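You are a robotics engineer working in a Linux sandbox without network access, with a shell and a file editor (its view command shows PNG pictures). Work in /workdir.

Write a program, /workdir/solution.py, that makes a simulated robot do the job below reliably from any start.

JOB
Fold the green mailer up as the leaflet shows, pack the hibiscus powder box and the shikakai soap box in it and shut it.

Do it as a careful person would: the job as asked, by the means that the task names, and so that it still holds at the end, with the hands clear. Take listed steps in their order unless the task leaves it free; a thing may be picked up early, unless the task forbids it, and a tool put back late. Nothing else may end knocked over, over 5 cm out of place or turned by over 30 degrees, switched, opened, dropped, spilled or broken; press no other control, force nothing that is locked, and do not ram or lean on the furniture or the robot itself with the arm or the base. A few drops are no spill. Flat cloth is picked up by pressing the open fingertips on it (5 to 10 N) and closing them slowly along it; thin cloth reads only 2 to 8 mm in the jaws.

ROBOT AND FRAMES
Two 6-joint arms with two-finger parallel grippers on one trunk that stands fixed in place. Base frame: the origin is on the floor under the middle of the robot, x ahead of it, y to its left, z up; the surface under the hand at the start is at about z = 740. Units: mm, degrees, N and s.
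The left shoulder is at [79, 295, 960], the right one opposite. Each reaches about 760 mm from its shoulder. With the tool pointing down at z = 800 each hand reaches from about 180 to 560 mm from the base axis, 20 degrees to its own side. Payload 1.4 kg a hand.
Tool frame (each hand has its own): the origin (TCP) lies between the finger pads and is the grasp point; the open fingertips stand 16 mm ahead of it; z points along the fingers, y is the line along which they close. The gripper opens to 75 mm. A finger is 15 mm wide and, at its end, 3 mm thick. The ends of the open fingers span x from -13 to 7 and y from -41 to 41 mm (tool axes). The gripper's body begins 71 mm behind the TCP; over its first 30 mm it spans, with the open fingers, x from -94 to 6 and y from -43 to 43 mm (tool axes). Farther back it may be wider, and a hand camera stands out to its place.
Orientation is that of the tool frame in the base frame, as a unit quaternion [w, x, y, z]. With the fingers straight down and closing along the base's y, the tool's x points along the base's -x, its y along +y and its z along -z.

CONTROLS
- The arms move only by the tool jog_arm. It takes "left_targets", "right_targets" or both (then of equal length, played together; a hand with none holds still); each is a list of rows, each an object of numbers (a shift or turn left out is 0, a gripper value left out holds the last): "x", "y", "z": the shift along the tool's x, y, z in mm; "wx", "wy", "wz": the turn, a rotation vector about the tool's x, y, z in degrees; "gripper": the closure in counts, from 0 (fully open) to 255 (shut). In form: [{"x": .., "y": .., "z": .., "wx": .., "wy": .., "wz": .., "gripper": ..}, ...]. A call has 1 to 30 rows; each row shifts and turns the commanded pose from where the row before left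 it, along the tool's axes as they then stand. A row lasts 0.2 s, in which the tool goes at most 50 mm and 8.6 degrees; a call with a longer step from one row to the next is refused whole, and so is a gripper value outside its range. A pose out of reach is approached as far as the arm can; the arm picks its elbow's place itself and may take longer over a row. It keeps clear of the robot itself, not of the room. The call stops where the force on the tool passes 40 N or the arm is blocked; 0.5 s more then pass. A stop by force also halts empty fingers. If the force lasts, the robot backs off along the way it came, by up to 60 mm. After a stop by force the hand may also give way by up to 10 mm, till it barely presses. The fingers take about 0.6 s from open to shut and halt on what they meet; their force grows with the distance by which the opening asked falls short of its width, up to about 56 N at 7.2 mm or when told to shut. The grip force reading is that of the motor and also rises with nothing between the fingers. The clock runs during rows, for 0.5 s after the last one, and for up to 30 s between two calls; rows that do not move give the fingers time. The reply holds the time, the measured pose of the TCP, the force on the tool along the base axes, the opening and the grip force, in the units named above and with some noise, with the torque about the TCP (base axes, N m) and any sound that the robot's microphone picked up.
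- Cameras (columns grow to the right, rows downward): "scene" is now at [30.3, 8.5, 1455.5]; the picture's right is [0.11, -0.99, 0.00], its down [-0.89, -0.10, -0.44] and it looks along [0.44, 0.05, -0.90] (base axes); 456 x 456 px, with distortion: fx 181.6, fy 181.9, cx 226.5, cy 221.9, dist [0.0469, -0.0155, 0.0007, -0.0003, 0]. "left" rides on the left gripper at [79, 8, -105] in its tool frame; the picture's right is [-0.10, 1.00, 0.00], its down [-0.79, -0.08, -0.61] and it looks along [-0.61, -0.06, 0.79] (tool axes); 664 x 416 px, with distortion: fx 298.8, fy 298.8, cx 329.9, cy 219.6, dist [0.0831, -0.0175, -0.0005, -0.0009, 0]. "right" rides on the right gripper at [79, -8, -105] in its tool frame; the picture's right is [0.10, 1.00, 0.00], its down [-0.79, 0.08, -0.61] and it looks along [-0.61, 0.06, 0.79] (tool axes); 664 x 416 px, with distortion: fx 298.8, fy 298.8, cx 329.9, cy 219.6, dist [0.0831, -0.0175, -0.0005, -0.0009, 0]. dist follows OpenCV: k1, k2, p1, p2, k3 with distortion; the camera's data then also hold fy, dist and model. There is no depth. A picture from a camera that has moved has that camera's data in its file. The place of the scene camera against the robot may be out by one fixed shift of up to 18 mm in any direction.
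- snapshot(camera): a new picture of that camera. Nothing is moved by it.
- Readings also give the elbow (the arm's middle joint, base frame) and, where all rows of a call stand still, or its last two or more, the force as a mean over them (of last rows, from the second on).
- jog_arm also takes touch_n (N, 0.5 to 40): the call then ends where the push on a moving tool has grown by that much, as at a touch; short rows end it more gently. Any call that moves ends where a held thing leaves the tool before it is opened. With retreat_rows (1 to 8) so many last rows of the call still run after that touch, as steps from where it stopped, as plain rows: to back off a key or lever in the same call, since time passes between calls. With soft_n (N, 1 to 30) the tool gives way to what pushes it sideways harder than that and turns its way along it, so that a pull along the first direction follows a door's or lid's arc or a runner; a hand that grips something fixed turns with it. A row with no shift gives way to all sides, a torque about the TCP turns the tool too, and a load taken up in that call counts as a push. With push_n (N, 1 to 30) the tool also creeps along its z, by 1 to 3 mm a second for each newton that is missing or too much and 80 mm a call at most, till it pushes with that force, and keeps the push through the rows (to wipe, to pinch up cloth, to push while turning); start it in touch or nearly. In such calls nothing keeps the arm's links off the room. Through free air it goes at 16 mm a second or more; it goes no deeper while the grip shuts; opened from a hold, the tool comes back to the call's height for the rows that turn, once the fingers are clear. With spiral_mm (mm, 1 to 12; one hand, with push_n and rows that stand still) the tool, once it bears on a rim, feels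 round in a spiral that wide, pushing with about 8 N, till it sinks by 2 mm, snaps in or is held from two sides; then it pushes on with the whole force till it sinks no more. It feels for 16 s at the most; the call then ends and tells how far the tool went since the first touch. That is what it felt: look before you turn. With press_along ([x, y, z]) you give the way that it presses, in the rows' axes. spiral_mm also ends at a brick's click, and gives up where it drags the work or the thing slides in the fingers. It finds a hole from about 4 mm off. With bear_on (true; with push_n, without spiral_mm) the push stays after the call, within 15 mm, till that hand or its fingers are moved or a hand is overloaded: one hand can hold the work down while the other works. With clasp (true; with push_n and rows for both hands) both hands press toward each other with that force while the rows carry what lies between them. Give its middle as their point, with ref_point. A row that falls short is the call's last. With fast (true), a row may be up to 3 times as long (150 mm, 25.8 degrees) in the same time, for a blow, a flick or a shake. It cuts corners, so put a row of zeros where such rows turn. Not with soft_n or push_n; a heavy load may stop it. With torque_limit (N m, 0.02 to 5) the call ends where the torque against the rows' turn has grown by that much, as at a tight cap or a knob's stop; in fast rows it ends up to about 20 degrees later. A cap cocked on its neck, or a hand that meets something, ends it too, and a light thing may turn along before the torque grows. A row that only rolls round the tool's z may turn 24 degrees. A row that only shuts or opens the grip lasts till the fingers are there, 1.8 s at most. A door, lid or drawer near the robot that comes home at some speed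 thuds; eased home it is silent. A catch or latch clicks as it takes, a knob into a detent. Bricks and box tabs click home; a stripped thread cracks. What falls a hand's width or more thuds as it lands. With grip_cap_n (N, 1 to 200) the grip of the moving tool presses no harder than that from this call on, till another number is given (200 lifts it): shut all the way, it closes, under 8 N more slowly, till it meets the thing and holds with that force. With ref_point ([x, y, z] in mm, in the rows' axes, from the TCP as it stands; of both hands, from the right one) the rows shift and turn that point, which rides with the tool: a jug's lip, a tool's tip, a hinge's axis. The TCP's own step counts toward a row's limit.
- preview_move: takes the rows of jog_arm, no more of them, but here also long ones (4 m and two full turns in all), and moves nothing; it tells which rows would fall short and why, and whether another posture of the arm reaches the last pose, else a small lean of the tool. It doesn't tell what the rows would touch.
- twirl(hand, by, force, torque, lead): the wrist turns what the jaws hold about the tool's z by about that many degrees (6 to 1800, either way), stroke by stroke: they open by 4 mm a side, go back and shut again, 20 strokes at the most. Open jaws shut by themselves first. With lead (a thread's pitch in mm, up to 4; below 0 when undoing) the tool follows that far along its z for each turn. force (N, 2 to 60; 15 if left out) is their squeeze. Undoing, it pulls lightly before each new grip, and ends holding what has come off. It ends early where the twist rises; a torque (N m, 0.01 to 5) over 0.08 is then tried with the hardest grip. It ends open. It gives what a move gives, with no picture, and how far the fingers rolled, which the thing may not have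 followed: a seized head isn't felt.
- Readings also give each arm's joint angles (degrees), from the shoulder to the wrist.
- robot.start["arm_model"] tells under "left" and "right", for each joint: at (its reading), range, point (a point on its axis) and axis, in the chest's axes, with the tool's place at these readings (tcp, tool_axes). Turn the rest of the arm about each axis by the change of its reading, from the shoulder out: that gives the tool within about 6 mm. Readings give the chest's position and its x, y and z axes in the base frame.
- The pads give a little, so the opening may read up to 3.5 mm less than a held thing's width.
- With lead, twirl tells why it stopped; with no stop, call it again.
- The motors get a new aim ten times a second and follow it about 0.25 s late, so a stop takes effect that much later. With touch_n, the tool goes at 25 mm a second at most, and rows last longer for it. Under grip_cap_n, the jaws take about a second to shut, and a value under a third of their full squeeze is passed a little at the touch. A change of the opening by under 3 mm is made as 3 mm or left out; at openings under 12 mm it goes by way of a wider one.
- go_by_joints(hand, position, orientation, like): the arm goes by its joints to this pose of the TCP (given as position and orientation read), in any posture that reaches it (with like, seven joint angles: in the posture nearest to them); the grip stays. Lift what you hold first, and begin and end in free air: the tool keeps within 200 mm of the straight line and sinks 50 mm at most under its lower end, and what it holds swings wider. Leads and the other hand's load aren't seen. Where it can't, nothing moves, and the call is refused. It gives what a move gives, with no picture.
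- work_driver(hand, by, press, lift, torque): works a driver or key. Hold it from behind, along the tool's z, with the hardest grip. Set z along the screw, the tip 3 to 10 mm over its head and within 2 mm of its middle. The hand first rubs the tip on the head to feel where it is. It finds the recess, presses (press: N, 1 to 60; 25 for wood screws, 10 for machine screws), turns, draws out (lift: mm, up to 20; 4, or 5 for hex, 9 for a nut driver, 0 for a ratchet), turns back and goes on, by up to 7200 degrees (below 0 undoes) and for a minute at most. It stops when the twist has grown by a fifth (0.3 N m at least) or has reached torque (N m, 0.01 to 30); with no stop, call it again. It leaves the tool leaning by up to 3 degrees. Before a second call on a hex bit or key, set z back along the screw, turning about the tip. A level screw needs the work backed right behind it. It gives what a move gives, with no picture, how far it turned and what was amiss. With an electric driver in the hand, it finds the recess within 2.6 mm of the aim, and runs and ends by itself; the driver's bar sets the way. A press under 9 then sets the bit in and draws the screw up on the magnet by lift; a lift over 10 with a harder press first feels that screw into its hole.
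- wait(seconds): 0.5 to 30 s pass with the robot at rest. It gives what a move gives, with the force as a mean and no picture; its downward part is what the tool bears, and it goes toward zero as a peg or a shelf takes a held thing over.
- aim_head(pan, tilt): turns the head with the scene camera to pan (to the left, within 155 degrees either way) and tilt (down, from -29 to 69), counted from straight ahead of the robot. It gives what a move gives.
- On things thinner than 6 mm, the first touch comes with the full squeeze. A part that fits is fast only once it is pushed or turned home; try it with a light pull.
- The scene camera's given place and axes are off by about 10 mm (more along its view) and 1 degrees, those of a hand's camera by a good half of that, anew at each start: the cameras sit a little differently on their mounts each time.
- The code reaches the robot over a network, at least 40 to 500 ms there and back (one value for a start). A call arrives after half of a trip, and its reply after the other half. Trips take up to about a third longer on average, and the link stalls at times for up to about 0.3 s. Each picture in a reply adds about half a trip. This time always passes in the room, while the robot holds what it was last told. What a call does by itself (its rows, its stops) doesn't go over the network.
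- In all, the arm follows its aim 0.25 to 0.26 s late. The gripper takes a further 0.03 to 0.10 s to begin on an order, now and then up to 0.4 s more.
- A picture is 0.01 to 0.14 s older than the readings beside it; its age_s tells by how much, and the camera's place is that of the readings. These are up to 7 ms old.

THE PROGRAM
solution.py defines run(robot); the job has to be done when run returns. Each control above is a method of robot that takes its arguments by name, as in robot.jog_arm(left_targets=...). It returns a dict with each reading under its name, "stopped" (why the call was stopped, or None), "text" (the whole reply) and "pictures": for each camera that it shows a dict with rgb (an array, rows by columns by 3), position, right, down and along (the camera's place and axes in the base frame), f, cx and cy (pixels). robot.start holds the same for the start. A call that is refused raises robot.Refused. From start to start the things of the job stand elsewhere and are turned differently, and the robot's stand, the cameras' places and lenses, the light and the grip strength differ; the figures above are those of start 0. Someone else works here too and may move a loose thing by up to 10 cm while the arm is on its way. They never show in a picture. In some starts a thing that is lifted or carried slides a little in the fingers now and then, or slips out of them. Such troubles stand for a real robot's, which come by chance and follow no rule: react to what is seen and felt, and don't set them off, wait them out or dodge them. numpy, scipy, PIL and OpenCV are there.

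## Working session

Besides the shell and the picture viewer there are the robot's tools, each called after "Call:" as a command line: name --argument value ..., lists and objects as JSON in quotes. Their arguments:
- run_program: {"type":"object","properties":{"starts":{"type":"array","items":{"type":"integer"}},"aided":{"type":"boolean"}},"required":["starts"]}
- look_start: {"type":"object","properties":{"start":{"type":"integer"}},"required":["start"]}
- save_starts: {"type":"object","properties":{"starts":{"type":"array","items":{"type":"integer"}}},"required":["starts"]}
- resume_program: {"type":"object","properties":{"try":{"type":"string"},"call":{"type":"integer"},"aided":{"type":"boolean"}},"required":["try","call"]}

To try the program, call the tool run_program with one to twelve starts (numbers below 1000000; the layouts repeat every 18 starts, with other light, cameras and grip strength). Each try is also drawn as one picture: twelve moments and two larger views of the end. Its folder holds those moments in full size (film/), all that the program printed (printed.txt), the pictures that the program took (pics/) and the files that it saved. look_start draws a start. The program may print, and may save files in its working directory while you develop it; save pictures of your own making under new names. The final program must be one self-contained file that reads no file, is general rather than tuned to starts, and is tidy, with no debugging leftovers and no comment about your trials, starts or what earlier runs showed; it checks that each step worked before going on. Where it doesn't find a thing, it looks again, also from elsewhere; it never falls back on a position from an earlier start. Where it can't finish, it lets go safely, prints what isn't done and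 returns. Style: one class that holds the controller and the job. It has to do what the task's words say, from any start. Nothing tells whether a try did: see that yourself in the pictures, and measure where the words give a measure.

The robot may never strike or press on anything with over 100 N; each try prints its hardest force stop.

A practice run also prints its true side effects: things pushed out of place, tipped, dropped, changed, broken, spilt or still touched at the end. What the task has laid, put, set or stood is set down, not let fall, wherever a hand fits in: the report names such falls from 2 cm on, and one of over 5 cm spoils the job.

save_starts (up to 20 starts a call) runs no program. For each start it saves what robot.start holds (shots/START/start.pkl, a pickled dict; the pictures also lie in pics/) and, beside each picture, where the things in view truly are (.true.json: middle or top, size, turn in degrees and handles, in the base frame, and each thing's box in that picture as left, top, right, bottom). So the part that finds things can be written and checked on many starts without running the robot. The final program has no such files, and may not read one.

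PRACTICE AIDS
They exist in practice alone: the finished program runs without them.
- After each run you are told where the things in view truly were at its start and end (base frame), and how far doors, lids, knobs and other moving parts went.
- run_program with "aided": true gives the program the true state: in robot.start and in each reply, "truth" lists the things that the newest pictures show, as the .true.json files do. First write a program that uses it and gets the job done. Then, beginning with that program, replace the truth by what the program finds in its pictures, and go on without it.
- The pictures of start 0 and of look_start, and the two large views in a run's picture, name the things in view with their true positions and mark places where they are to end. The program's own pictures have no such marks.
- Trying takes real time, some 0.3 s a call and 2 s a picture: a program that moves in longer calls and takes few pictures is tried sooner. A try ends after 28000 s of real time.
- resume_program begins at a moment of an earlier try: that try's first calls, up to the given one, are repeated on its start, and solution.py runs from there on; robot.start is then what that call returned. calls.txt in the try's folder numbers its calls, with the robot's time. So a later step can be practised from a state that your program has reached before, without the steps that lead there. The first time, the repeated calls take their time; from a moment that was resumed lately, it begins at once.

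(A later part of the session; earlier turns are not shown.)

```bash
cd /workdir; cat dev/ctl.py; cat dev/prim.py
```

```text
TIP=np.array([0,0,16.]); KP=np.array([80,80,80,10,10,10.])
NAMES={'front wall':'front','back wall':'back','lid':'lid','tuck flap':'tuck'}
for _a,_b in (('right','R'),('left','L')):
    NAMES.update({_a+' outer wall':'outer'+_b,_a+' wall top':'top'+_b,_a+' inner wall':'inner'+_b,_a+' back ear':'bear'+_b,_a+' front ear':'fear'+_b,_a+' lid wing':'wing'+_b})
def tool(z,y=None,x=None):
    z=unit(z)
    if y is not None: y=unit(y-z*(np.asarray(y)@z)); x=np.cross(y,z)
    else: x=unit(x-z*(np.asarray(x)@z)); y=np.cross(z,x)
    return np.array([x,y,z]).T
def angle(A,B): return np.degrees(Rot.from_matrix(A.T@B).magnitude())
def slerp(A,B,f): return A@Rot.from_rotvec(f*Rot.from_matrix(A.T@B).as_rotvec()).as_matrix()
class Ctl:
    LIMIT=1
    def guess(s,**k): pass
    def mark(s): pass
    def map(s,*a): pass
    def search(s,*a,**k): pass
    def __init__(s,robot,state=None):
        s.r=robot; s.last=robot.start; s.C=Calib(); s.log=[]; s.ang={}; s.calls=0; s.seen={}
        s.cmd={h:s.read(h) for h in SIDE}; s.bias={h:np.zeros(3) for h in SIDE}; s.goal={}
        if state:
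            S=pickle.load(open(f'/workdir/runs/{state[0]}/state_{state[1]}.pkl','rb'))
            s.C.x=S['x']; s.cmd=S['cmd']; s.bias=S['bias']; s.goal=S['goal']; s.blank=S['blank']; s.ang=S['ang']; s.calls=S['calls']
    def save(s,name):
        pickle.dump(dict(x=s.C.x,cmd=s.cmd,bias=s.bias,goal=s.goal,blank=s.blank,ang=s.ang,calls=s.calls),open(f'state_{name}.pkl','wb')); print('SAVED',name,'call',s.calls)
    def read(s,h): return np.array(s.last[h+'_position'],float),quatR(s.last[h+'_orientation'])
    def q(s,h): return ik(h,*s.read(h))[0]
    def M(s): return Rz(s.blank[2]),np.array([*s.blank[:2],TABLE])
    def world(s,tip,R):
        M,c=s.M(); return c+M@(np.asarray(tip,float)-R@TIP),M@R
    def tip(s,h):
        g=s.goal[h]; pt=g[2].get('pt',TIP) if len(g)>2 else TIP
        M,c=s.M(); p,R=s.C.true(h,s.q(h)); return M.T@(p+R@pt-c)
    def margin(s,h,tip,R): return ik(h,*s.world(tip,R))[1]
    def call(s,name,**kw):
        s.last=getattr(s.r,name)(**kw); s.calls+=1; s.truth(s.last); return s.last
    def sync(s):
        """aided: take the mailer's pose from the truth"""
        F=frames(s.ang); A=[[0,0]]; B=[s.true_blank[:2]]
        for n,p in s.piv.items():
            par,pt=PANELS[n][:2]; pt=(pt[0],{'bear':88.7,'fear':-88.7,'wing':172.7}.get(n[:4],pt[1]))
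            if par=='base' or all(abs(v)<3 for v in s.ang.values()): A.append((F[par][0]@[*pt,0]+F[par][1])[:2]); B.append(p[:2])
        A,B=np.array(A,float),np.array(B,float); a,b=A-A.mean(0),B-B.mean(0)
        y=np.degrees(np.arctan2((a[:,0]*b[:,1]-a[:,1]*b[:,0]).sum(),(a*b).sum())) if len(A)>2 else s.true_blank[3]
        s.blank=np.r_[B.mean(0)-Rz(y)[:2,:2]@A.mean(0),y]
    def truth(s,r):
        piv=s.piv={}
        for t in r.get('truth') or []:
            n=NAMES.get(t['name'][13:])
            if n: s.ang[n]=t['now']; piv[n]=t['pivot']
            if t['name']=='green mailer': s.true_blank=(*t['centre'],t['yaw'],t['tilt'])
    def play(s,paths,**kw):
        """paths: hand -> list of (p,R,grip) in reading space, one row each"""
        n=max(len(v) for v in paths.values())
        for k in range(0,n,30):
            args={}
            for h,v in paths.items():
                rows=[]
                for i in range(k,min(k+30,n)):
                    p,R,g=v[min(i,len(v)-1)]; p0,R0=s.cmd[h]; d=R0.T@(p-p0); w=np.degrees(Rot.from_matrix(R0.T@R).as_rotvec())
                    row=dict(zip(('x','y','z','wx','wy','wz'),map(float,np.r_[d,w])))
                    if g is not None: row['gripper']=int(g)
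                    rows.append(row); s.cmd[h]=(p,R)
                args[h+'_targets']=rows
            r=s.call('jog_arm',**args,**kw)
            s.note(paths)
            extra=[l for l in r['text'].split('\n') if not any(l.startswith(a) for a in ('time','left_','right_','chest','head pan','left joints','right joints','stops so'))]
            if extra: print('   >>',s.calls,' | '.join(extra)[:150])
            if r['stopped']:
                for h in paths: s.cmd[h]=s.read(h); s.bias[h]=np.zeros(3)
                return False
        return True
    def note(s,paths):
        M,c=s.M(); tb=getattr(s,'true_blank',None); f=lambda v:','.join('%.0f'%a for a in v)
        mv=f(np.r_[(M.T@(np.array(tb[:3])-c))[:2],tb[2]-741,(tb[3]-s.blank[2]+180)%360-180,tb[4]]) if tb else ''
        ch={n:round(a) for n,a in s.ang.items() if abs(a-s.seen.get(n,-99))>.9}; s.seen.update({n:s.ang[n] for n in ch})
        o=' '.join(f"{h[0]}{'*'*(h in paths)} g{f(s.goal[h][0])} e{f(s.tip(h)-s.goal[h][0])} F{f(M.T@s.last[h+'_wrist_force'])} op{s.last[h+'_opening']:.1f}/{s.last[h+'_gripper_force']:.0f}" for h in SIDE if h in s.goal and np.linalg.norm(s.tip(h)-s.goal[h][0])<60)
        open('trace.txt','a').write(f"{s.calls} {o} mv{mv} {' '.join(f'{n}={a}' for n,a in ch.items())}\n")
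    def rows(s,h,way,step,turn,grip):
        out=[]; p0,R0=s.cmd[h]
        for w in way:
            o=w[2] if len(w)>2 else {}; pt=o.get('pt',TIP); w=(w[0]+w[1]@(TIP-pt),w[1])
            q=s.C.joints(h,*s.world(w[0],w[1]))
            if 'F' in o:
                M,c=s.M(); p,R,pts,ax=fk(h,q,True); at=p+R@pt
                q=q+np.degrees([(np.cross(a,at-b)@(M@o['F'])+a@(M@o.get('T',0*Z)))/1000 for a,b in zip(ax,pts+pts[4:])]/KP)
            p,R=fk(h,q); p=p+s.bias[h]
            m=s.margin(h,w[0],w[1]); q=np.clip(q,QLIM[:,0]+1,QLIM[:,1]-1); p,R=fk(h,q); p=p+s.bias[h]
            if m<s.LIMIT: raise RuntimeError(f'margin {h} {w[0]} {m} {q}')
            n=max(1,int(np.ceil(max(np.linalg.norm(p-p0)/step,angle(R0,R)/turn))))
            g=o.get('g',grip)
            out+=[(p0+(p-p0)*i/n,slerp(R0,R,i/n),g) for i in range(1,n+1)]; p0,R0=p,R
        s.goal[h]=(np.array(way[-1][0],float),*way[-1][1:])
        return out
    def move(s,h,*way,step=30,turn=8,grip=None,**kw):
        return s.play({h:s.rows(h,way,step,turn,grip)},**kw)
    def both(s,L,R,step=30,turn=8,**kw):
        return s.play({'left':s.rows('left',L,step,turn,None),'right':s.rows('right',R,step,turn,None)},**kw)
    def swing(s,h,q1,grip=None):
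        q0=ik(h,*s.cmd[h])[0]; s.bias[h]=np.zeros(3); n=1
        while True:
            P=[fk(h,q0+(q1-q0)*i/n) for i in range(n+1)]
            if all(np.linalg.norm(a[0]-b[0])<40 and angle(a[1],b[1])<8.3 for a,b in zip(P,P[1:])): break
            n+=1
        return [(*a,grip) for a in P[1:]]
    def high(s,h,p,R):
        """joints of a pose over (p,R) that is clear of the lid"""
        top=TABLE+(235 if s.ang.get('back',0)>10 else 130); b=unit((p-[60,300*SIDE[h],0])*[1,1,0])
        up=np.cross(R[:,2],-Z); up=up/(np.linalg.norm(up)+1e-9)*np.arccos(np.clip(-R[2,2],-1,1))
        for _,d,f in sorted((abs(d)+60*f,d,f) for d in (0,-30,30,-60,-100,-150) for f in (0,.25,.5,.75,1)):
            P=p+b*d; P[2]=max(P[2],top); Q=Rot.from_rotvec(up*f).as_matrix()@R
            if ik(h,P,Q)[1]>3: return s.C.joints(h,P,Q)
        print('no high pose'); return s.C.joints(h,p,R)
    def swings(s,h,qs,grip=None):
        rows=[]; c0=s.cmd[h]
        for q in qs: rows+=s.swing(h,q,grip); s.cmd[h]=rows[-1][:2]
        s.cmd[h]=c0; return rows
    def fly(s,h,tip,R,o={},grip=None):
        goal=(np.array(tip,float),R,o); tip=tip+R@(TIP-o.get('pt',TIP)); grip=o.get('g',grip)
        m=s.margin(h,tip,R)
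        if m<s.LIMIT: raise RuntimeError(f'margin {h} {tip} {m}')
        s.goal[h]=goal; w=s.world(tip,R)
        return s.play({h:s.swings(h,[s.high(h,*s.cmd[h]),s.high(h,*w),s.C.joints(h,*w)],grip)})
    def settle(s,h,tol=.8,n=3):
        M,c=s.M()
        for _ in range(n):
            e=s.goal[h][0]-s.tip(h)
            if np.linalg.norm(e)<tol: break
            s.bias[h]=s.bias[h]+M@e*.9; s.move(h,s.goal[h])
    def grip(s,h,g,**kw): s.play({h:[(*s.cmd[h],g)]*2},**kw)
    def home(s,*hs,grip=None):
        s.play({h:s.swings(h,[s.high(h,*s.cmd[h]),ik(h,[300,330*SIDE[h],1000],DOWN)[0]],grip) for h in hs})
    def snap(s,cam,name=''):
        r=s.r.snapshot(camera=cam); s.calls+=1; s.truth(r); p=r['pictures'][cam]
        s.log.append(dict(name=name,cam=cam,pic=p,read={k:v for k,v in s.last.items() if k!='pictures'},truth=r.get('truth'),x=dict(s.C.x),blank=getattr(s,'blank',None),ang=dict(s.ang),true_blank=getattr(s,'true_blank',None)))
        pickle.dump(s.log,open('log.pkl','wb')); return p
    def say(s,tag,h,*names):
        M,c=s.M(); tb=getattr(s,'true_blank',None)
        mv=np.r_[(M.T@(np.array(tb[:3])-c))[:2],tb[2]-741,(tb[3]-s.blank[2]+180)%360-180,tb[4]] if tb else ''
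        print(f"{tag:10s} t{s.last['time']:.0f} goal",s.goal[h][0],'tip',s.tip(h),'F',M.T@s.last[h+'_wrist_force'],'op',s.last[h+'_opening'],'|',' '.join(f'{n}={s.ang.get(n,np.nan):.0f}' for n in names),'| mv',np.round(mv).astype(int) if tb else '')
    def calibrate(s):
        m=[t for t in s.last['truth'] if t['name']=='green mailer'][0]; s.blank=np.array([*m['centre'][:2],m['yaw']]); M,c=s.M()
        s.home('left','right'); rng=np.random.default_rng(1)
        for h in SIDE:
            poses=[]; pic=s.r.start['pictures'][h]
            while len(poses)<60:
                R=Rot.from_rotvec(np.radians([rng.uniform(-45,45),rng.uniform(-40,10),0])).as_matrix()@Rz(rng.uniform(-120,120))@DOWN
                p=c+[rng.uniform(-120,150),rng.uniform(-200,200),rng.uniform(50,110)]
                q,mg=ik(h,p,R); Rc=R@MOUNT_R[h]; tc=p+R@MOUNT_T[h]
                if mg<10 or tc[2]<860: continue
                P=c+PO@M.T; uv=project(pic,P,Rc,tc); vis=(uv[:,0]>0)&(uv[:,0]<664)&(uv[:,1]>0)&(uv[:,1]<300)&((P-tc)@Rc[:,2]>50)
                if vis.mean()>.6: poses.append(q)
            Q=np.array(poses); W=Q*[2,2,1,1,1,.6]; pick=[int(np.argmin(Q[:,5]))]
            while len(pick)<8: pick.append(int(np.argmax(np.min(np.linalg.norm(W[:,None]-W[pick],axis=2),1))))
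            for k,q in enumerate(sorted(Q[pick],key=lambda q:q[5])):
                s.play({h:s.swing(h,q,0)+[(*fk(h,q),0)]}); p=s.snap(h,'cal'); s.C.add_flat(h,p,s.blank)
                g=greenness(p)
                for sg,u in find_tips(p,h).items():
                    i=u.astype(int)
                    if g[i[1]-12:i[1]-4,i[0]-12:i[0]+12].min()>.06: s.C.tips[h].append((APEX*[1,sg,1],u))
            s.home(h,grip=255)
        s.blank=s.C.solve(s.blank,(.5,.5,.3)); print('calib',s.C.rms,len(s.C.views),[len(v) for v in s.C.tips.values()],s.blank)

def G(op): return int(round(255*(1-op/75)))
def cs(a): return np.cos(np.radians(a)),np.sin(np.radians(a))
def W(p,R,F=(0,0,0),pt=TIP,op=None,show=0,T=0*Z,**ang):
    o=dict(T=T,F=np.array(F,float),pt=np.array(pt,float),ang=ang,show=show)
    if op is not None: o['g']=G(op)
    return (np.array(p,float),R,o)
def pad(R,op,side,x=0): return np.array([x,np.sign(R[:,1]@side)*op/2,16])
def best(s,h,cands):
    """cands: list of lists of way points; returns the one with the best joint margin"""
    return max(cands,key=lambda ws:min(s.margin(h,w[0]+w[1]@(TIP-w[2]['pt']),w[1]) for w in ws))
def pry(s,h,N,at,out,L,angs,xt,cap=12,f=18,lean=0,gap=3,t=2.5,d=6,dwell=5):
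    op=min(75,L+gap+d); D=tool(-Z,x=xt)@Ry(-lean); sg=np.sign(D[:,1]@out); ax=np.cross(out,Z); at=np.array([*at,0.]); cx=5*np.sign(lean); po=np.array([cx,sg*op/2,16])
    def O(d,z,t,F=(0,0,0),op=None): return W(at+out*(L+d)+Z*z,rot(ax,-t)@D,F,po,op)
    def st():
        M,c=s.M(); p,R=s.C.true(h,s.q(h)); o=s.last[h+'_opening']; P=[M.T@(p+R@[cx,k*sg*o/2,16]-c)-at for k in (1,-1)]
        return f"[{' '.join('%.0f'%s.ang[n] for n in N)} g{s.last[h+'_gripper_force']:.0f} o{P[0]@out:.1f},{P[0][2]:.1f} i{P[1]@out:.1f},{P[1][2]:.1f}]"
    s.fly(h,*O(gap,50,t+1,op=op)); s.move(h,O(gap,7,t+1)); s.settle(h)
    s.move(h,O(gap,-5,t+1),W(at+out*(L+gap-op/2)+Z*1.3,rot(ax,-t)@D,-f*Z,(cx,0,16)),step=6); o=[st()]
    s.play({h:[(*s.cmd[h],G(op-(30 if s.LIMIT>0 else 0)))]*5},grip_cap_n=cap); o.append(st())
    w=s.last[h+'_opening']; hp=np.array([cx,-sg*w/2,16]); ok=True; piv=at+out*(L+gap/2-w)+Z*THICK
    for a in angs:
        s.move(h,W(piv,rot(ax,a-t)@D,-f*Z,hp,**{N[0]:a}),turn=4); o.append(st())
        if s.last[h+'_gripper_force']<2.5: ok=False; break
    if ok and dwell: s.call('wait',seconds=dwell); o.append(st())
    s.guess(**{N[0]:max(0,.55*a-7)}); Ra=rot(ax,a-t); s.grip(h,0,grip_cap_n=200); s.move(h,W(piv+Ra@(Z*8+out*3),Ra@D,(0,0,0),hp),W(piv+Ra@(Z*25+out*8)+Z*20,Ra@D,(0,0,0),hp)); s.sync()
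    print(N,*o,'rest',[s.ang[n] for n in N]); return ok
def slide(s,h,d,at=(0,0)):
    R=max((tool(-Z,y=X*k) for k in (1,-1)),key=lambda R:s.margin(h,[*at,0],R))
    s.fly(h,*W([*at,40],R,op=30)); s.move(h,W([*at,12],R)); s.settle(h); s.move(h,W([*at,-5],R),W([*at,2],R,[0,0,-5]),step=8)
    s.move(h,W([at[0]+d[0],at[1]+d[1],2],R,[*(4*unit(d)),-5]),step=10); p=s.tip(h); s.move(h,W(p+Z*5,R),W(p+Z*40,R)); s.snap('scene'); s.sync(); print('slid',s.blank)
def fold_pinch(s,h,N,at,out,L,a0,a1,xt,r=None,f=3):
    """pinch a raised panel by its faces and turn it about its hinge"""
    r=L-18 if r is None else r; ax=np.cross(out,Z); at=np.array([*at,1.35]); D=tool(-Z,x=xt)
    def P(r,a,b,op=None,f=0): return W(at+rot(ax,a)@out*r,rot(ax,b-90)@D,-f*Z,(0,0,16),op)
    def st(): return f"[{' '.join('%.0f'%s.ang[n] for n in N)} op{s.last[h+'_opening']:.1f}]"
    w=P(L+10,a0-2,28,20); s.fly(h,w[0]+Z*60,*w[1:]); s.move(h,w); s.settle(h); o=[st()]
    s.move(h,P(r,a0+2,28),step=10); o.append(st())
    s.move(h,P(r,28,28,0),P(r,28,28,0),step=10,grip_cap_n=200); o.append(st())
    s.move(h,*[W(at,rot(ax,a-90)@D,-f*Z,(0,0,16+r)) for a in np.linspace(28,a1,int((a1-28)/8)+2)[1:]]); o.append(st()); print(N,*o)
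def carry(s,h,to):
    g=s.goal[h]; b0=s.blank.copy(); rows=[]; n=int(max(abs(to[2]-b0[2])/4,np.linalg.norm(to[:2]-b0[:2])/15))+1
    for k in range(n+1):
        s.blank=b0+(to-b0)*k/n; r=s.rows(h,[W(g[0]+Z*6,g[1],pt=g[2]['pt'])],1e3,1e3,None); rows+=r
    s.play({h:rows}); s.move(h,W(g[0],g[1],pt=g[2]['pt']))
GRABS=np.array([(194,0),(-194,0),(105,186),(-105,186),(0,257),(116,-88),(-116,-88),(116,88),(-116,88),(0,30)],float); COM=np.array([0,65.])
def turn2(yaw,p):
    c,n=cs(yaw); return np.stack([c*p[...,0]-n*p[...,1],n*p[...,0]+c*p[...,1]],-1)
def dragged(b,p,d):
    yaw=b[...,2]; r=p-COM
    for _ in range(5):
        w=turn2(yaw,r); yaw=yaw+np.degrees(.74*.93*(w[...,0]*d[...,1]-w[...,1]*d[...,0])/5/(17000+(r*r).sum(-1)))
    return np.concatenate([b[...,:2]+turn2(b[...,2],p)+.9*d-turn2(yaw,p),yaw[...,None]],-1)
def plan_drag(b,goal,grabs=GRABS):
    A=np.arange(16)*22.5; D=np.concatenate([np.stack(cs(A),1)*L for L in (20,45,80,130,200)]); P=np.repeat(grabs,len(D),0); D=np.tile(D,(len(grabs),1))
    def step(b):
        a=b[...,:2]+turn2(b[...,2],P); e=a+D; b2=dragged(b,P,D)
        ok=lambda y:(np.linalg.norm(a-[60,y],axis=-1)<480)&(np.linalg.norm(e-[60,y],axis=-1)<480)
        bad=~(ok(-300)|ok(300))|(a[...,0]<300)|(e[...,0]<300)|(b2[...,0]<300)
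        return b2,np.hypot(np.linalg.norm(b2[...,:2]-goal[:2],axis=-1),((b2[...,2]-goal[2]+180)%360-180)*3.5)+bad*1e4,ok(-300),a
    b1,c1,right,a=step(np.array(b)[None]); k=np.nonzero(c1<1e4)[0]; c2=step(b1[k][:,None])[1].min(1)
    i=k[np.argmin(np.minimum(c1[k],c2+8)+.25*c1[k])]
    return 'right' if right[i] else 'left',P[i],D[i],b1[i]
def place(s,goal,grabs=GRABS,tol=18):
    goal=np.array(goal,float)
    for _ in range(10):
        e=s.blank-goal; e[2]=((e[2]+180)%360-180)*3.5
        if np.linalg.norm(e)<tol: break
        h,p,d,b1=plan_drag(s.blank,goal,grabs); M,c=s.M(); R=M.T@DOWN; d=M.T@[*d,0]; p=np.array([*p,0])
        s.fly(h,*W(p+Z*60,R,op=0)); s.move(h,W(p+Z*8,R),W(p-Z*4,R),W(p+Z,R,-6*Z),step=12); s.move(h,W(p+d+Z,R,unit(d)*3.5-6*Z),step=14)
        q=s.tip(h); s.move(h,W(q+Z*5,R),W(q+Z*60,R)); s.home(h); s.snap('scene'); s.sync(); print(h,p,d,'want',b1,'got',s.blank)
def aim(t,az,side=1):
    c,n=cs(az); ct,st=cs(t); return tool([st*c,st*n,-ct],x=side*np.array([-n,c,0]))
def A(s,*N): return ' '.join(f'{n}={s.ang[n]:.0f}' for n in N)
def hold(s,h,p,R,f=14,pt=TIP,back=None):
    p=np.array([*p,THICK]); back=Z*70 if back is None else back
    s.fly(h,*W(p+back,R,pt=pt,op=0)); s.move(h,W(p+Z*12,R,pt=pt)); s.settle(h); s.move(h,W(p-Z*8,R,pt=pt),W(p,R,-f*Z,pt),step=8)
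def leave(s,h,d=(0,0,90)):
    g=s.goal[h]; pt=g[2]['pt']; s.move(h,W(g[0]+unit(d)*6,g[1],pt=pt),W(g[0]+d,g[1],pt=pt)); s.home(h)
def arc(y0,sg,x,r,a,v=0):
    """point behind a wall hinged at y0 that lies flat toward sg*y"""
    c,n=cs(a); return np.array([x,y0+sg*(r*c+v*n),1.35+r*n-v*c])
def on_panel(name,ang,pt,az,side,tilt=0,lift=0,F=(0,0,0),op=None,depth=8,show=0):
    """fingers on the two faces of a panel; pt: pivot on the flat blank; az: direction in the blank from which the hand comes"""
    Rp,tp=frames(ang)[name]; c,n=cs(az); u=np.array([c,n,0]); R=Rp@rot(np.cross(u,Z),tilt)@tool(-u,x=side*np.array([n,-c,0]))
    return W(Rp@[*pt,lift]+tp,R,F,(0,0,16-depth),op,show,**ang)
def take(s,h,name,ang,edge,az,side,N,deep=24,t=27,cap=12,op=22):
    """edge: point on the free edge; the panel is raised to t degrees on the lower finger, then pinched"""
    c,n=cs(az); u=np.array([c,n]); e=np.array(edge,float); a0=ang[name]
    def P(d,a,lift,op=None): return on_panel(name,{**ang,name:a},e-u*d,az,side,t-a,lift,op=op,depth=0)
    def st(): return f"[{A(s,*N)} op{s.last[h+'_opening']:.1f} {s.tip(h)-s.goal[h][0]}]"
    w=P(-10,a0,op/2-5,op); s.fly(h,w[0]+Z*50,*w[1:]); s.move(h,w); s.settle(h); o=[st()]
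    s.move(h,P(9,a0,op/2-4),step=6); o.append(st())
    s.move(h,P(11,t,op/2-2),P(deep,t,op/2-3),step=8); o.append(st())
    s.move(h,P(deep,t,0,0),P(deep,t,0),P(deep,t,0),P(deep,t,0),step=10,grip_cap_n=cap); o.append(st()); print('take',*o); return e-u*(deep-8)
def lift(s,h,N,at,out,L,angs,xt,t=25,lean=0,op=50,f=1,deep=20):
    """f: the hinge's strength against that of the front wall"""
    ax=np.cross(out,Z); D=rot(ax,-t)@tool(-Z,x=xt)@Ry(-lean); sg=np.sign(D[:,1]@out); at=np.array([*at,1.35]); po=np.array([5*np.sign(lean),sg*op/2,16]); a0=s.ang[N[0]]; k0=L*np.sin(np.radians(a0))
    def P(d,z,F=(0,0,0),op=None): return W(at+out*(L+d)+Z*(z-1.35),D,F,po,op)
    def O(a,d=0,z=0,show=0):
        Ra=rot(ax,a); e=at+Ra@(out*L-Z*1.35); k=np.interp(a+t,[55,85],[k0,deep]); u=rot(ax,max(a,90-t))@out
        F=Ra@(Z*f*min(.15*(a-a0),.06*a+1)-out*np.interp(a+t,[45,65],[2,0]))
        return W(e-u*k+out*d+Z*z,D,F,po,None,show,**{N[0]:a})
    def st(): return f"[{' '.join('%.0f'%s.ang[n] for n in N)} {s.tip(h)-s.goal[h][0]}]"
    s.fly(h,*P(6,50,op=op)); s.move(h,P(6,8)); s.settle(h); s.move(h,P(6,-3),P(6,0,-1*Z),step=6); o=[st()]
    s.move(h,P(-2,1,-2*out),step=4); o.append(st())
    for aa in angs:
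        s.move(h,*[O(a,show=a==aa[-1]) for a in aa],step=6); o.append(st())
    print(N,*o)
    return O
def leaning(t,az,roll):
    """fingers pointing t degrees from down toward az; roll: direction of -x_tool counted from az"""
    c,n=cs(az); return rot([n,-c,0],t)@Rz(az+roll)@DOWN
def pinch_fold(s,h,n,at,out,L,a1,xt,a0,deep=25,op=30,lean=0,f=10,dwell=0,k=1):
    """one hand: slide a finger under the raised panel, pinch it and turn it about its hinge"""
    ax=np.cross(out,Z); at=np.array([*at,1.35]); D=tool(-Z,x=xt)@Ry(-lean); sg=np.sign(D[:,1]@out); t=max(25,a0); po=np.array([0,sg*op/2,16])
    R=lambda a:rot(ax,a-90)@D
    if a0<20:
        d=min(deep,(L*np.sin(np.radians(a0))-2.7)/np.sin(np.radians(t))); e=at+out*L*np.cos(np.radians(a0))+Z*1.35
        s.fly(h,*W(e+out*8+Z*50,R(t),pt=po,op=op)); s.move(h,W(e+out*8+Z*6,R(t),pt=po)); s.settle(h)
        s.move(h,W(e+out*8,R(t),-1.5*Z,po),W(e-out*(d+4),R(t),-Z-out,po),step=6)
        p=s.tip(h); at=at+out*((p-e)@out+d*np.cos(np.radians(t)))
        s.move(h,W(at+rot(ax,t)@(out*(L-d)-Z*1.35),R(t),pt=po,**{n:t}),step=6)
    else:
        d=deep; P=lambda r,op=None:W(at+rot(ax,t)@(out*r+Z*(op0/2-8)),R(t),op=op); op0=op
        w=P(L+10,op); s.fly(h,w[0]+Z*40,*w[1:]); s.move(h,w); s.settle(h); s.move(h,P(L-d),step=10)
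    Q=lambda a,op=None,f=0,r=0,v=0:W(at+rot(ax,a)@(out*r+Z*v),R(a),-f*Z,np.array([0,0,16])+D.T@-Z*(L-d),op,T=ax*k*(f>0)*min(14*(a-a0),6*a+100),**{n:a})
    s.move(h,Q(t,0),Q(t),Q(t),Q(t),step=5,grip_cap_n=200)
    for aa in np.array_split(np.linspace(t,a1,int((a1-t)/8)+2)[1:],3): s.move(h,*[Q(a,f=f) for a in aa],turn=4)
    if dwell: s.call('wait',seconds=dwell)
    b=max(t,a1*.55-3); s.move(h,*[Q(a,f=f*(a-b)/(a1-b)) for a in np.linspace(a1,b,5)[1:]]); s.move(h,Q(b,op),Q(b),Q(b),Q(b,r=d+15),step=10); s.guess(**{n:b}); s.snap(h); s.sync(); print(n,'rest',s.ang[n],s.blank)
```

```bash
cd /workdir; cat dev/calib.py dev/vis0.py dev/dry.py; for e in e22 e23 e24 e25 e26 e27; do echo "## $e"; cat dev/$e.py; done
```

```text
MOUNT_T={h:np.array([79.2,7.85*s,-104.7]) for h,s in SIDE.items()}
MOUNT_R={h:orth(np.array([[-.0976*s,-.7865,-.6099],[.9952,-.0771*s,-.0598*s],[0,-.6128,.7902]])) for h,s in SIDE.items()}
def gravity_moments(h,q):
    p,R,pts,ax=fk(h,q,True)
    loads=[((pts[1]+pts[2])/2,1.2,1),((pts[2]+pts[3])/2,1.0,2),((pts[3]+pts[4])/2,.4,3),(pts[4],.4,4),(p+R@[-36,0,-90],.7,5)]
    piv=pts+[pts[4]]
    return np.array([sum(m*9.81e-3*np.cross(c-piv[j],-Z)@ax[j] for c,m,k in loads if k>=j) for j in range(6)])
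APEX=np.array([5.5,38.6,16.])
def find_tips(p,h):
    """Pixels of the two open fingertips in a hand camera's picture."""
    g=greenness(p); lum=cv2.GaussianBlur(p['rgb'].astype('f4').mean(-1),(0,0),.7); out={}
    for sg in (1,-1):
        tip,body=project(p,np.array([APEX*[1,sg,1],[-8,43*sg,-30]]),MOUNT_R[h],MOUNT_T[h]); u,v=body.astype(int)
        g0=np.median(g[v-6:v+7,u-6:u+7]); l0=np.median(lum[v-6:v+7,u-6:u+7])
        x0,y0=int(tip[0])-70,int(tip[1])-45
        big=lambda a: cv2.resize(a[y0:y0+150,x0:x0+140],None,fx=4,fy=4,interpolation=cv2.INTER_LINEAR)
        G=big(g)-g0; m=((G<.075)&(G>-.055)&(big(lum)<2.2*l0+25)).astype('u1')
        m=cv2.morphologyEx(m,cv2.MORPH_OPEN,cv2.getStructuringElement(cv2.MORPH_ELLIPSE,(15,15)))
        n,lab=cv2.connectedComponents(m); k=lab[min((v-y0)*4,599),np.clip((u-x0)*4,0,559)]
        if k==0: continue
        ys,xs=np.nonzero(lab==k); d=unit(tip-body); s=xs*d[0]+ys*d[1]; top=s>s.max()-8
        c=np.array([xs[top].mean(),ys[top].mean()]); c+=d*(s.max()-c@d)
        width=(s>s.max()-60).sum()/16
        if 110<width<260: out[sg]=(c-1.5)/4+[x0,y0]
    return out
class Calib:
    """Per arm: joint offsets 0:6, sag 6:9, base shift 9:12, base tilt 12:14, camera shift 14:17, camera turn 17:20."""
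    SIG=np.r_[.5,.6,.6,2.5,2,2.5, .06,.08,.3, 9,6,5, .3,.5, 4,4,4, .3,.3,.3]
    MEAN=np.r_[0,0,0,0,0,0, .03,.03,.25, 0,0,0, 0,0, 0,0,0, 0,0,0]
    def __init__(s):
        s.x={h:s.MEAN.copy() for h in SIDE}; s.views=[]; s.tips={h:[] for h in SIDE}; s.pic={}
    def true(s,h,q,x=None,g=None):
        x=s.x[h] if x is None else x; g=gravity_moments(h,q) if g is None else g
        p,R=fk(h,q+x[:6]+np.r_[0,x[6:9]*g[1:4],0,0]); b=np.array([60,300.*SIDE[h],960]); T=Rx(x[12])@Ry(x[13])
        return b+x[9:12]+T@(p-b),T@R
    def joints(s,h,p,R):
        x=s.x[h]; b=np.array([60,300.*SIDE[h],960]); T=Rx(x[12])@Ry(x[13])
        q=ik(h,b+T.T@(p-b-x[9:12]),T.T@R)[0]-x[:6]
        return q-np.r_[0,x[6:9]*gravity_moments(h,q)[1:4],0,0]
    def mount(s,h,x=None):
        x=s.x[h] if x is None else x
        return Rot.from_rotvec(np.radians(x[17:20])).as_matrix()@MOUNT_R[h],MOUNT_T[h]+x[14:17]
    def camera(s,h,q,x=None,g=None):
        p,R=s.true(h,q,x,g); C,t=s.mount(h,x); return R@C,p+R@t
    def pic_joints(s,h,p):
        R=orth(cam_R(p))@MOUNT_R[h].T; return ik(h,p['position']-R@MOUNT_T[h],R)[0]
    def add_flat(s,h,p,blank):
        q=s.pic_joints(h,p); R,t=s.camera(h,q); M=Rz(blank[2]); c=np.array([*blank[:2],TABLE]); s.pic[h]=p
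        R,t,(P,n,U,e)=fit_flat(p,M.T@R,M.T@(t-c))
        ok=abs(e)<1.2
        if ok.sum()<60 or ok.mean()<.7: return False
        k=max(1,ok.sum()//50); s.views.append((h,q,gravity_moments(h,q),P[ok][::k],n[ok][::k],U[ok][::k])); return True
    def solve(s,blank,sig=(8,8,2)):
        hs=list(SIDE); blank=np.array(blank,float)
        def res(v):
            b=blank+v[:3]; M=Rz(b[2]); c=np.array([*b[:2],TABLE]); X={h:v[3+20*i:23+20*i] for i,h in enumerate(hs)}; out=[v[:3]/sig]
            for h,q,g,P,n,U in s.views: out.append(((project(s.pic[h],c+P@M.T,*s.camera(h,q,X[h],g))-U)*n).sum(1)*.5)
            for h in hs:
                out.append((X[h]-s.MEAN)/s.SIG)
                for P,U in s.tips[h]: out.append((project(s.pic[h],P,*s.mount(h,X[h]))-U)*2)
            return np.concatenate(out)
        r=least_squares(res,np.r_[0,0,0,s.x['left'],s.x['right']],loss='soft_l1',f_scale=2,x_scale=np.r_[sig,s.SIG,s.SIG],max_nfev=12)
        s.x={h:r.x[3+20*i:23+20*i] for i,h in enumerate(hs)}; s.rms=np.std(r.fun)
        return blank+r.x[:3]
def cam_R(p): return np.array([p['right'],p['down'],p['along']],float).T
def project(p,P,R=None,t=None):
    R=cam_R(p) if R is None else R; t=p['position'] if t is None else t
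    c=(np.asarray(P,float)-t)@R; z=np.maximum(c[...,2],1e-3)
    x=c[...,0]/z;y=c[...,1]/z;k1,k2,p1,p2,k3=p['dist'];r2=np.minimum(x*x+y*y,4.0)
    f=1+r2*(k1+r2*(k2+r2*k3))
    return np.stack([p['f']*(x*f+2*p1*x*y+p2*(r2+2*x*x))+p['cx'],p['fy']*(y*f+p1*(r2+2*y*y)+2*p2*x*y)+p['cy']],-1)
def ortho(p,c,M,box,sc,R=None,t=None):
    xs=np.arange(box[0],box[1],1/sc);ys=np.arange(box[3],box[2],-1/sc)
    gx,gy=np.meshgrid(xs,ys);P=c+np.stack([gx,gy,0*gx],-1)@M.T
    uv=project(p,P,R,t).astype('f4')
    return cv2.remap(p['rgb'],uv[...,0],uv[...,1],cv2.INTER_CUBIC)
from scipy.optimize import least_squares
from scipy.ndimage import map_coordinates,gaussian_filter
def greenness(p):
    im=cv2.GaussianBlur(p['rgb'].astype('f4'),(0,0),.7); return (im[...,1]-im[...,0])/(im.sum(-1)+20)
def orth(R):
    u,_,v=np.linalg.svd(R); return u@v
PO,NO=outline_samples()
def edge_obs(p,g,R,t,w):
    """outline of the flat blank: camera pose (R,t) in the mailer frame; returns points, tangents, pixels"""
    P=PO.copy(); P[:,2]=np.where(((t-P)*NO).sum(1)>0,0,THICK); T=np.cross(NO,Z)
    a=project(p,P,R,t); d=project(p,P+T,R,t)-a; d/=np.linalg.norm(d,axis=1)[:,None]+1e-9
    n=np.stack([d[:,1],-d[:,0]],1); n*=np.sign(((project(p,P+NO,R,t)-a)*n).sum(1))[:,None]
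    s=np.arange(-w-4,w+4.01,.5); uv=a[:,None]+n[:,None]*s[None,:,None]
    q=map_coordinates(g,[uv[...,1],uv[...,0]],order=1,cval=np.nan)
    ok=~np.isnan(q).any(1)&((P-t)@R[:,2]>30); q=np.nan_to_num(q)
    k=np.argmax((q[:,:-6]-q[:,6:])[:,5:-5],1)+8; i=np.arange(len(P))
    hi,lo=q[i,k-7],q[i,k+7]; ok&=(hi>.08)&(lo<-.045)
    mid=(hi+lo)/2; win=q[i[:,None],k[:,None]+np.arange(-5,6)]
    off=s[k]+.5*(np.clip((win-lo[:,None])/(hi-lo+1e-6)[:,None],0,1).sum(1)-5.5)
    return P[ok],n[ok],(a+n*off[:,None])[ok]
def fit_flat(p,R,t,ws=(30,20,12,6,4,3)):
    g=greenness(p); R0,t0=R,t; x=np.zeros(6)
    for w in ws:
        P,n,U=edge_obs(p,g,R,t,w)
        def res(x): return np.r_[((project(p,P,Rot.from_rotvec(x[:3]/200).as_matrix()@R0,t0+x[3:])-U)*n).sum(1),x*.03*(1+w/3)]
        r=least_squares(res,x,loss='cauchy',f_scale=max(.6,w/4)); x=r.x
        R,t=Rot.from_rotvec(x[:3]/200).as_matrix()@R0,t0+x[3:]
    return R,t,(P,n,U,r.fun[:-6])
"""dry run of an experiment: python3 dry.py eN [x y yaw]"""
import sys
exec(open('/workdir/dev/geom.py').read()); exec(open('/workdir/dev/prim.py').read()); exec(open(f'/workdir/dev/{sys.argv[1]}.py').read())
class Mock:
    start=None
def _init(s,robot,state=None):
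    s.C=Calib(); s.log=[]; s.calls=0; s.mech=[]; s.bias={h:np.zeros(3) for h in SIDE}; s.dry=True
    S=pickle.load(open(f'/workdir/runs/{state[0]}/state_{state[1]}.pkl','rb')); s.C.x=S['x']; s.cmd=S['cmd']; s.goal=S['goal']; s.blank=S['blank']; s.ang=S['ang']
    if len(sys.argv)>4: s.blank=np.array(sys.argv[2:5],float)
    s.op={h:0 for h in SIDE}; s.true_blank=(0,)*5; s.pend=[]; s.trace=[]; s.all=[]; s.flying=False; s.pose={}; s.shots=[]; Mock.s=s
    s.last={'time':0,**{h+k:v for h in SIDE for k,v in (('_opening',50),('_gripper_force',9),('_wrist_force',np.zeros(3)))}}
def _hand(s,h):
    M,c=s.M(); p,R=s.C.true(h,ik(h,*s.cmd[h])[0]); return placed(M.T@(p+R@TIP-c),M.T@R,s.op[h])
_rows=Ctl.rows
def rows(s,h,way,*a):
    s.pend+=[(h,w) for w in way]; return _rows(s,h,way,*a)
def play(s,paths,**kw):
    for h,v in paths.items():
        if len(v)>6 and (not s.pend or s.flying) and not os.environ.get('Q'):
            oh='left' if h=='right' else 'right'; other=hand(s.pose[oh],s.op[oh]) if s.pose.get(oh) else _hand(s,oh)
            for i,r in list(enumerate(v))[1::2]:
                s.cmd[h]=r[:2]; A=_hand(s,h); D={k:v for k,v in clear_mailer(A,s.ang,6).items()}; c=clear_hands(A,other)[0]
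                if D or c<15: sys.stdout.write(f'  FLY {h} {i}/{len(v)} {D} hands {c:.0f}\n')
        s.flying=False
        s.cmd[h]=v[-1][:2]; g=[r[2] for r in v if r[2] is not None]
        if not s.pend and len(v)>6: s.pose[h]=None
        if not s.pend and g: s.op[h]=round((255-g[-1])*75/255)
    for h,w in s.pend:
        o=w[2]; s.ang.update(o.get('ang',{}))
        if 'g' in o: s.op[h]=round((255-o['g'])*75/255)
        A=hand(w,s.op[h]); q,m,d=plate(h,w,s.blank); oh='left' if h=='right' else 'right'; other=_hand(s,oh); c=clear_hands(A,other)[0]
        if s.pose.get(oh): other=hand(s.pose[oh],s.op[oh]); c=min(c,clear_hands(A,other)[0])
        s.pose[h]=w; s.trace.append((w,s.op[h],dict(s.ang))); s.all.append((h,w))
        if o.get('show'): s.shots.append((dict(s.ang),[A,other]))
        f=lambda D:' '.join(f'{k}:{v[0]}({v[1]})' for k,v in D.items() if v[0]<(8 if v[1][0]!='f' else (-10 if k=='table' else -3) if v[1][-1]=='0' else 0))
        line=f"{h[0]} {np.round(w[0]).astype(int)} m{m:.0f}"+(f' PLATE{d:.0f}' if d<15 else '')+(f' HANDS{c:.0f}' if c<18 else '')+' '+f(clear_mailer(A,s.ang)); o2=f(clear_mailer(other,s.ang))
        if os.environ.get('Q'): continue
        if m<8 or len(line.split('] ')[1].split())>1 or o2 or os.environ.get('V'): sys.stdout.write(line+(' || '+o2 if o2 else '')+(f' q{np.round(q).astype(int)}' if m<8 else '')+'\n')
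    s.pend=[]
    for h in paths: s.last[h+'_opening']=s.op[h]
    return True
_fly=Ctl.fly
def fly(s,h,tip,R,o={},grip=None):
    s.flying=True; s.pend.append((h,(tip,R,o))); return _fly(s,h,tip,R,o,grip)
Ctl.__init__=_init; Ctl.rows=rows; Ctl.play=play; Ctl.fly=fly; Ctl.LIMIT=-1e9
Ctl.read=lambda s,h:s.cmd[h]
for k in ('snap','sync','settle','save','call'): setattr(Ctl,k,lambda s,*a,**k:None)
Ctl.guess=lambda s,**k:s.ang.update(k)
def place(s,goal,*a,**k):
    if len(sys.argv)<5: s.blank=np.array(goal,float)
Ctl.mark=lambda s:(setattr(s,'trace',[]),setattr(s,'all',[]))
Ctl.map=lambda s,*y:feas_map(s.all,y)
Ctl.search=lambda s,h,*a,**k:search_hold(h,s.trace,s.blank,*a,**k)
def print(*a): sys.stdout.write('' if os.environ.get('Q') else '--- '+str(a[0])[:30]+'\n')
run(None)
if Mock.s.shots: draw(Mock.s.shots)
## e22
def run(robot):
    s=Ctl(robot,('028_start13','near')); h='right'
    def drag(at,y,op,f,d,a=0):
        R=max((tool(-Z,y=np.array(y)*k) for k in (1,-1)),key=lambda R:min(s.margin(h,[*at,0],R),s.margin(h,[*at,0],Rz(a)@R))); b0=s.blank.copy()
        s.fly(h,*W([*at,40],R,op=op)); s.move(h,W([*at,12],R)); s.settle(h); s.move(h,W([*at,-5],R),W([*at,1],R,[0,0,-f]),step=8); p0=s.tip(h)
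        s.move(h,W([at[0]+d[0],at[1]+d[1],1],Rz(a)@R,[*(unit(d)*(1+f*.4)),-f]),turn=4,step=10); p1=s.tip(h); M,c=s.M(); F=M.T@s.last[h+'_wrist_force']
        s.move(h,W(p1+Z*5,Rz(a)@R),W(p1+Z*40,Rz(a)@R)); s.snap('scene'); s.sync(); M2,c2=s.M()
        print(at,op,f,a,'tip moved',p1-p0,F,'| blank',M.T@(c2+M2@[*at,0]-c)-[*at,0],round(s.blank[2]-b0[2],1))
    drag((194,0),Y,0,4,(0,80)); drag((194,0),Y,0,8,(0,-80)); drag((194,0),X,30,8,(0,80)); drag((194,0),Y,60,8,(0,-80),-20)
    drag((0,0),Y,0,5,(0,70)); drag((0,0),Y,0,10,(60,0));  drag((0,0),Y,0,15,(-60,0)); drag((0,0),Y,75,8,(0,-70),-25)
## e23
def run(robot):
    s=Ctl(robot,('033_start13','wing')); h='right'; N=('back','lid','wingR')
    def say(t): print(t,s.tip(h)-s.goal[h][0],A(s,*N),s.true_blank,s.last[h+'_opening'],s.last[h+'_gripper_force'])
    hold(s,'left',(-40,-20),aim(35,90),18); s.sync(); print('hold',s.blank)
    pt=take(s,h,'wingR',{'wingR':s.ang['wingR']},(136,178),-25,1,N,cap=10); s.snap(h)
    P=lambda a,w,b,op=None,d=0:on_panel('wingR',dict(back=a,wingR=w),pt+d*np.array(cs(b)),b,1,show=a in(60,120),op=op)
    for ks in (((15,27,-22),(30,25,-10)),((45,22,3),(60,20,15)),((75,17,27),(90,15,35)),((105,12,38),(123,10,40))):
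        s.move(h,*[P(*k) for k in ks],step=14,turn=6); say(ks[-1][0])
    s.snap('scene'); s.call('wait',seconds=10); say('held')
    s.move(h,P(105,12,38),P(90,15,35),P(72,15,30),step=14); s.move(h,P(72,15,30,40),P(72,15,30,40),P(72,15,30,40,70),grip_cap_n=200); print('rest',A(s,*N))
    s.home(h); leave(s,'left',(0,-20,80)); s.snap('scene'); s.sync(); s.save('back')
## e24
def run(robot):
    s=Ctl(robot,('035_start13','back')); h='right'; N=('front',)
    pry(s,h,N,(25,-56.5),-Y,63,(15,25),X,lean=25,dwell=0); s.home(h)
    hold(s,'left',(-45,25),leaning(35,0,0),22); s.snap('scene'); s.sync()
    Q=lift(s,h,N,(25,-56.5),-Y,63,((10,),(16,),(24,32),(40,48),(56,64)),X,t=24,lean=30)
    s.move(h,Q(66,0),Q(66,0),Q(66,0),Q(66,0)); print(A(s,*N),s.last[h+'_opening'],s.true_blank)
    leave(s,'left')
    for aa in ((80,95),(110,124)): s.move(h,*[Q(a,f=10,show=1) for a in aa]); print(A(s,*N),s.last[h+'_opening'],s.true_blank)
    s.call('wait',seconds=10); s.snap('scene'); print(s.true_blank,A(s,*N))
    s.move(h,Q(100,f=5),Q(70,f=5),Q(70,25),Q(70,25),Q(70,25,d=70)); s.home(h); s.snap('scene'); s.sync(); print(A(s,*N,'back'),s.blank); s.save('front')
## e25
def run(robot):
    s=Ctl(robot,('035_start13','back')); rng=np.random.default_rng(0); L=[]
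    for k in range(8):
        q0={h:ik(h,[rng.uniform(330,450),SIDE[h]*rng.uniform(200,330),rng.uniform(880,950)],Rx(rng.uniform(-25,25))@Ry(rng.uniform(-45,0))@Rz(rng.uniform(-60,60))@DOWN)[0] for h in SIDE}
        for i in range(7):
            a={h:s.q(h) for h in SIDE}; q={h:q0[h]+rng.uniform(-1,1,6)*[2,2,2,4,4,4] for h in SIDE}
            s.play({h:s.swing(h,q[h])*1 for h in SIDE})
            for h in SIDE: L.append((h,k,i,ik(h,*s.cmd[h])[0],a[h],s.q(h),s.last[h+'_wrist_force']))
    pickle.dump(L,open('mech.pkl','wb'))
## e26
def run(robot):
    s=Ctl(robot,('045_start13','turned')); h='right'; N=('front',)
    pry(s,h,N,(18,-56.5),-Y,63,(15,24),-X,lean=0,dwell=0); s.home(h)
    hold(s,'left',(-10,20),leaning(33,0,0),22); s.snap('scene'); s.sync(); s.mark()
    O=lift(s,h,N,(18,-56.5),-Y,63,((10,),(16,),(24,32),(40,48),(56,64),(80,95),(110,122)),-X,t=50,lean=0,op=30)
    s.call('wait',seconds=10); s.snap('scene'); print(s.true_blank,A(s,*N))
    s.move(h,O(100),O(80),O(60),O(55,40,40)); s.home(h); leave(s,'left'); s.snap('scene'); s.sync(); print(A(s,*N,'back'),s.blank); s.save('front')
## e27
def run(robot):
    s=Ctl(robot,('048_start13','front')); h='right'; N=('front',)
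    pinch_fold(s,h,'front',(-15,-56.5),-Y,63,146,-X,s.ang['front'],dwell=10,lean=35)
    s.home(h); s.snap('scene'); s.sync(); print(A(s,*N,'back'),s.blank); s.save('front')
```

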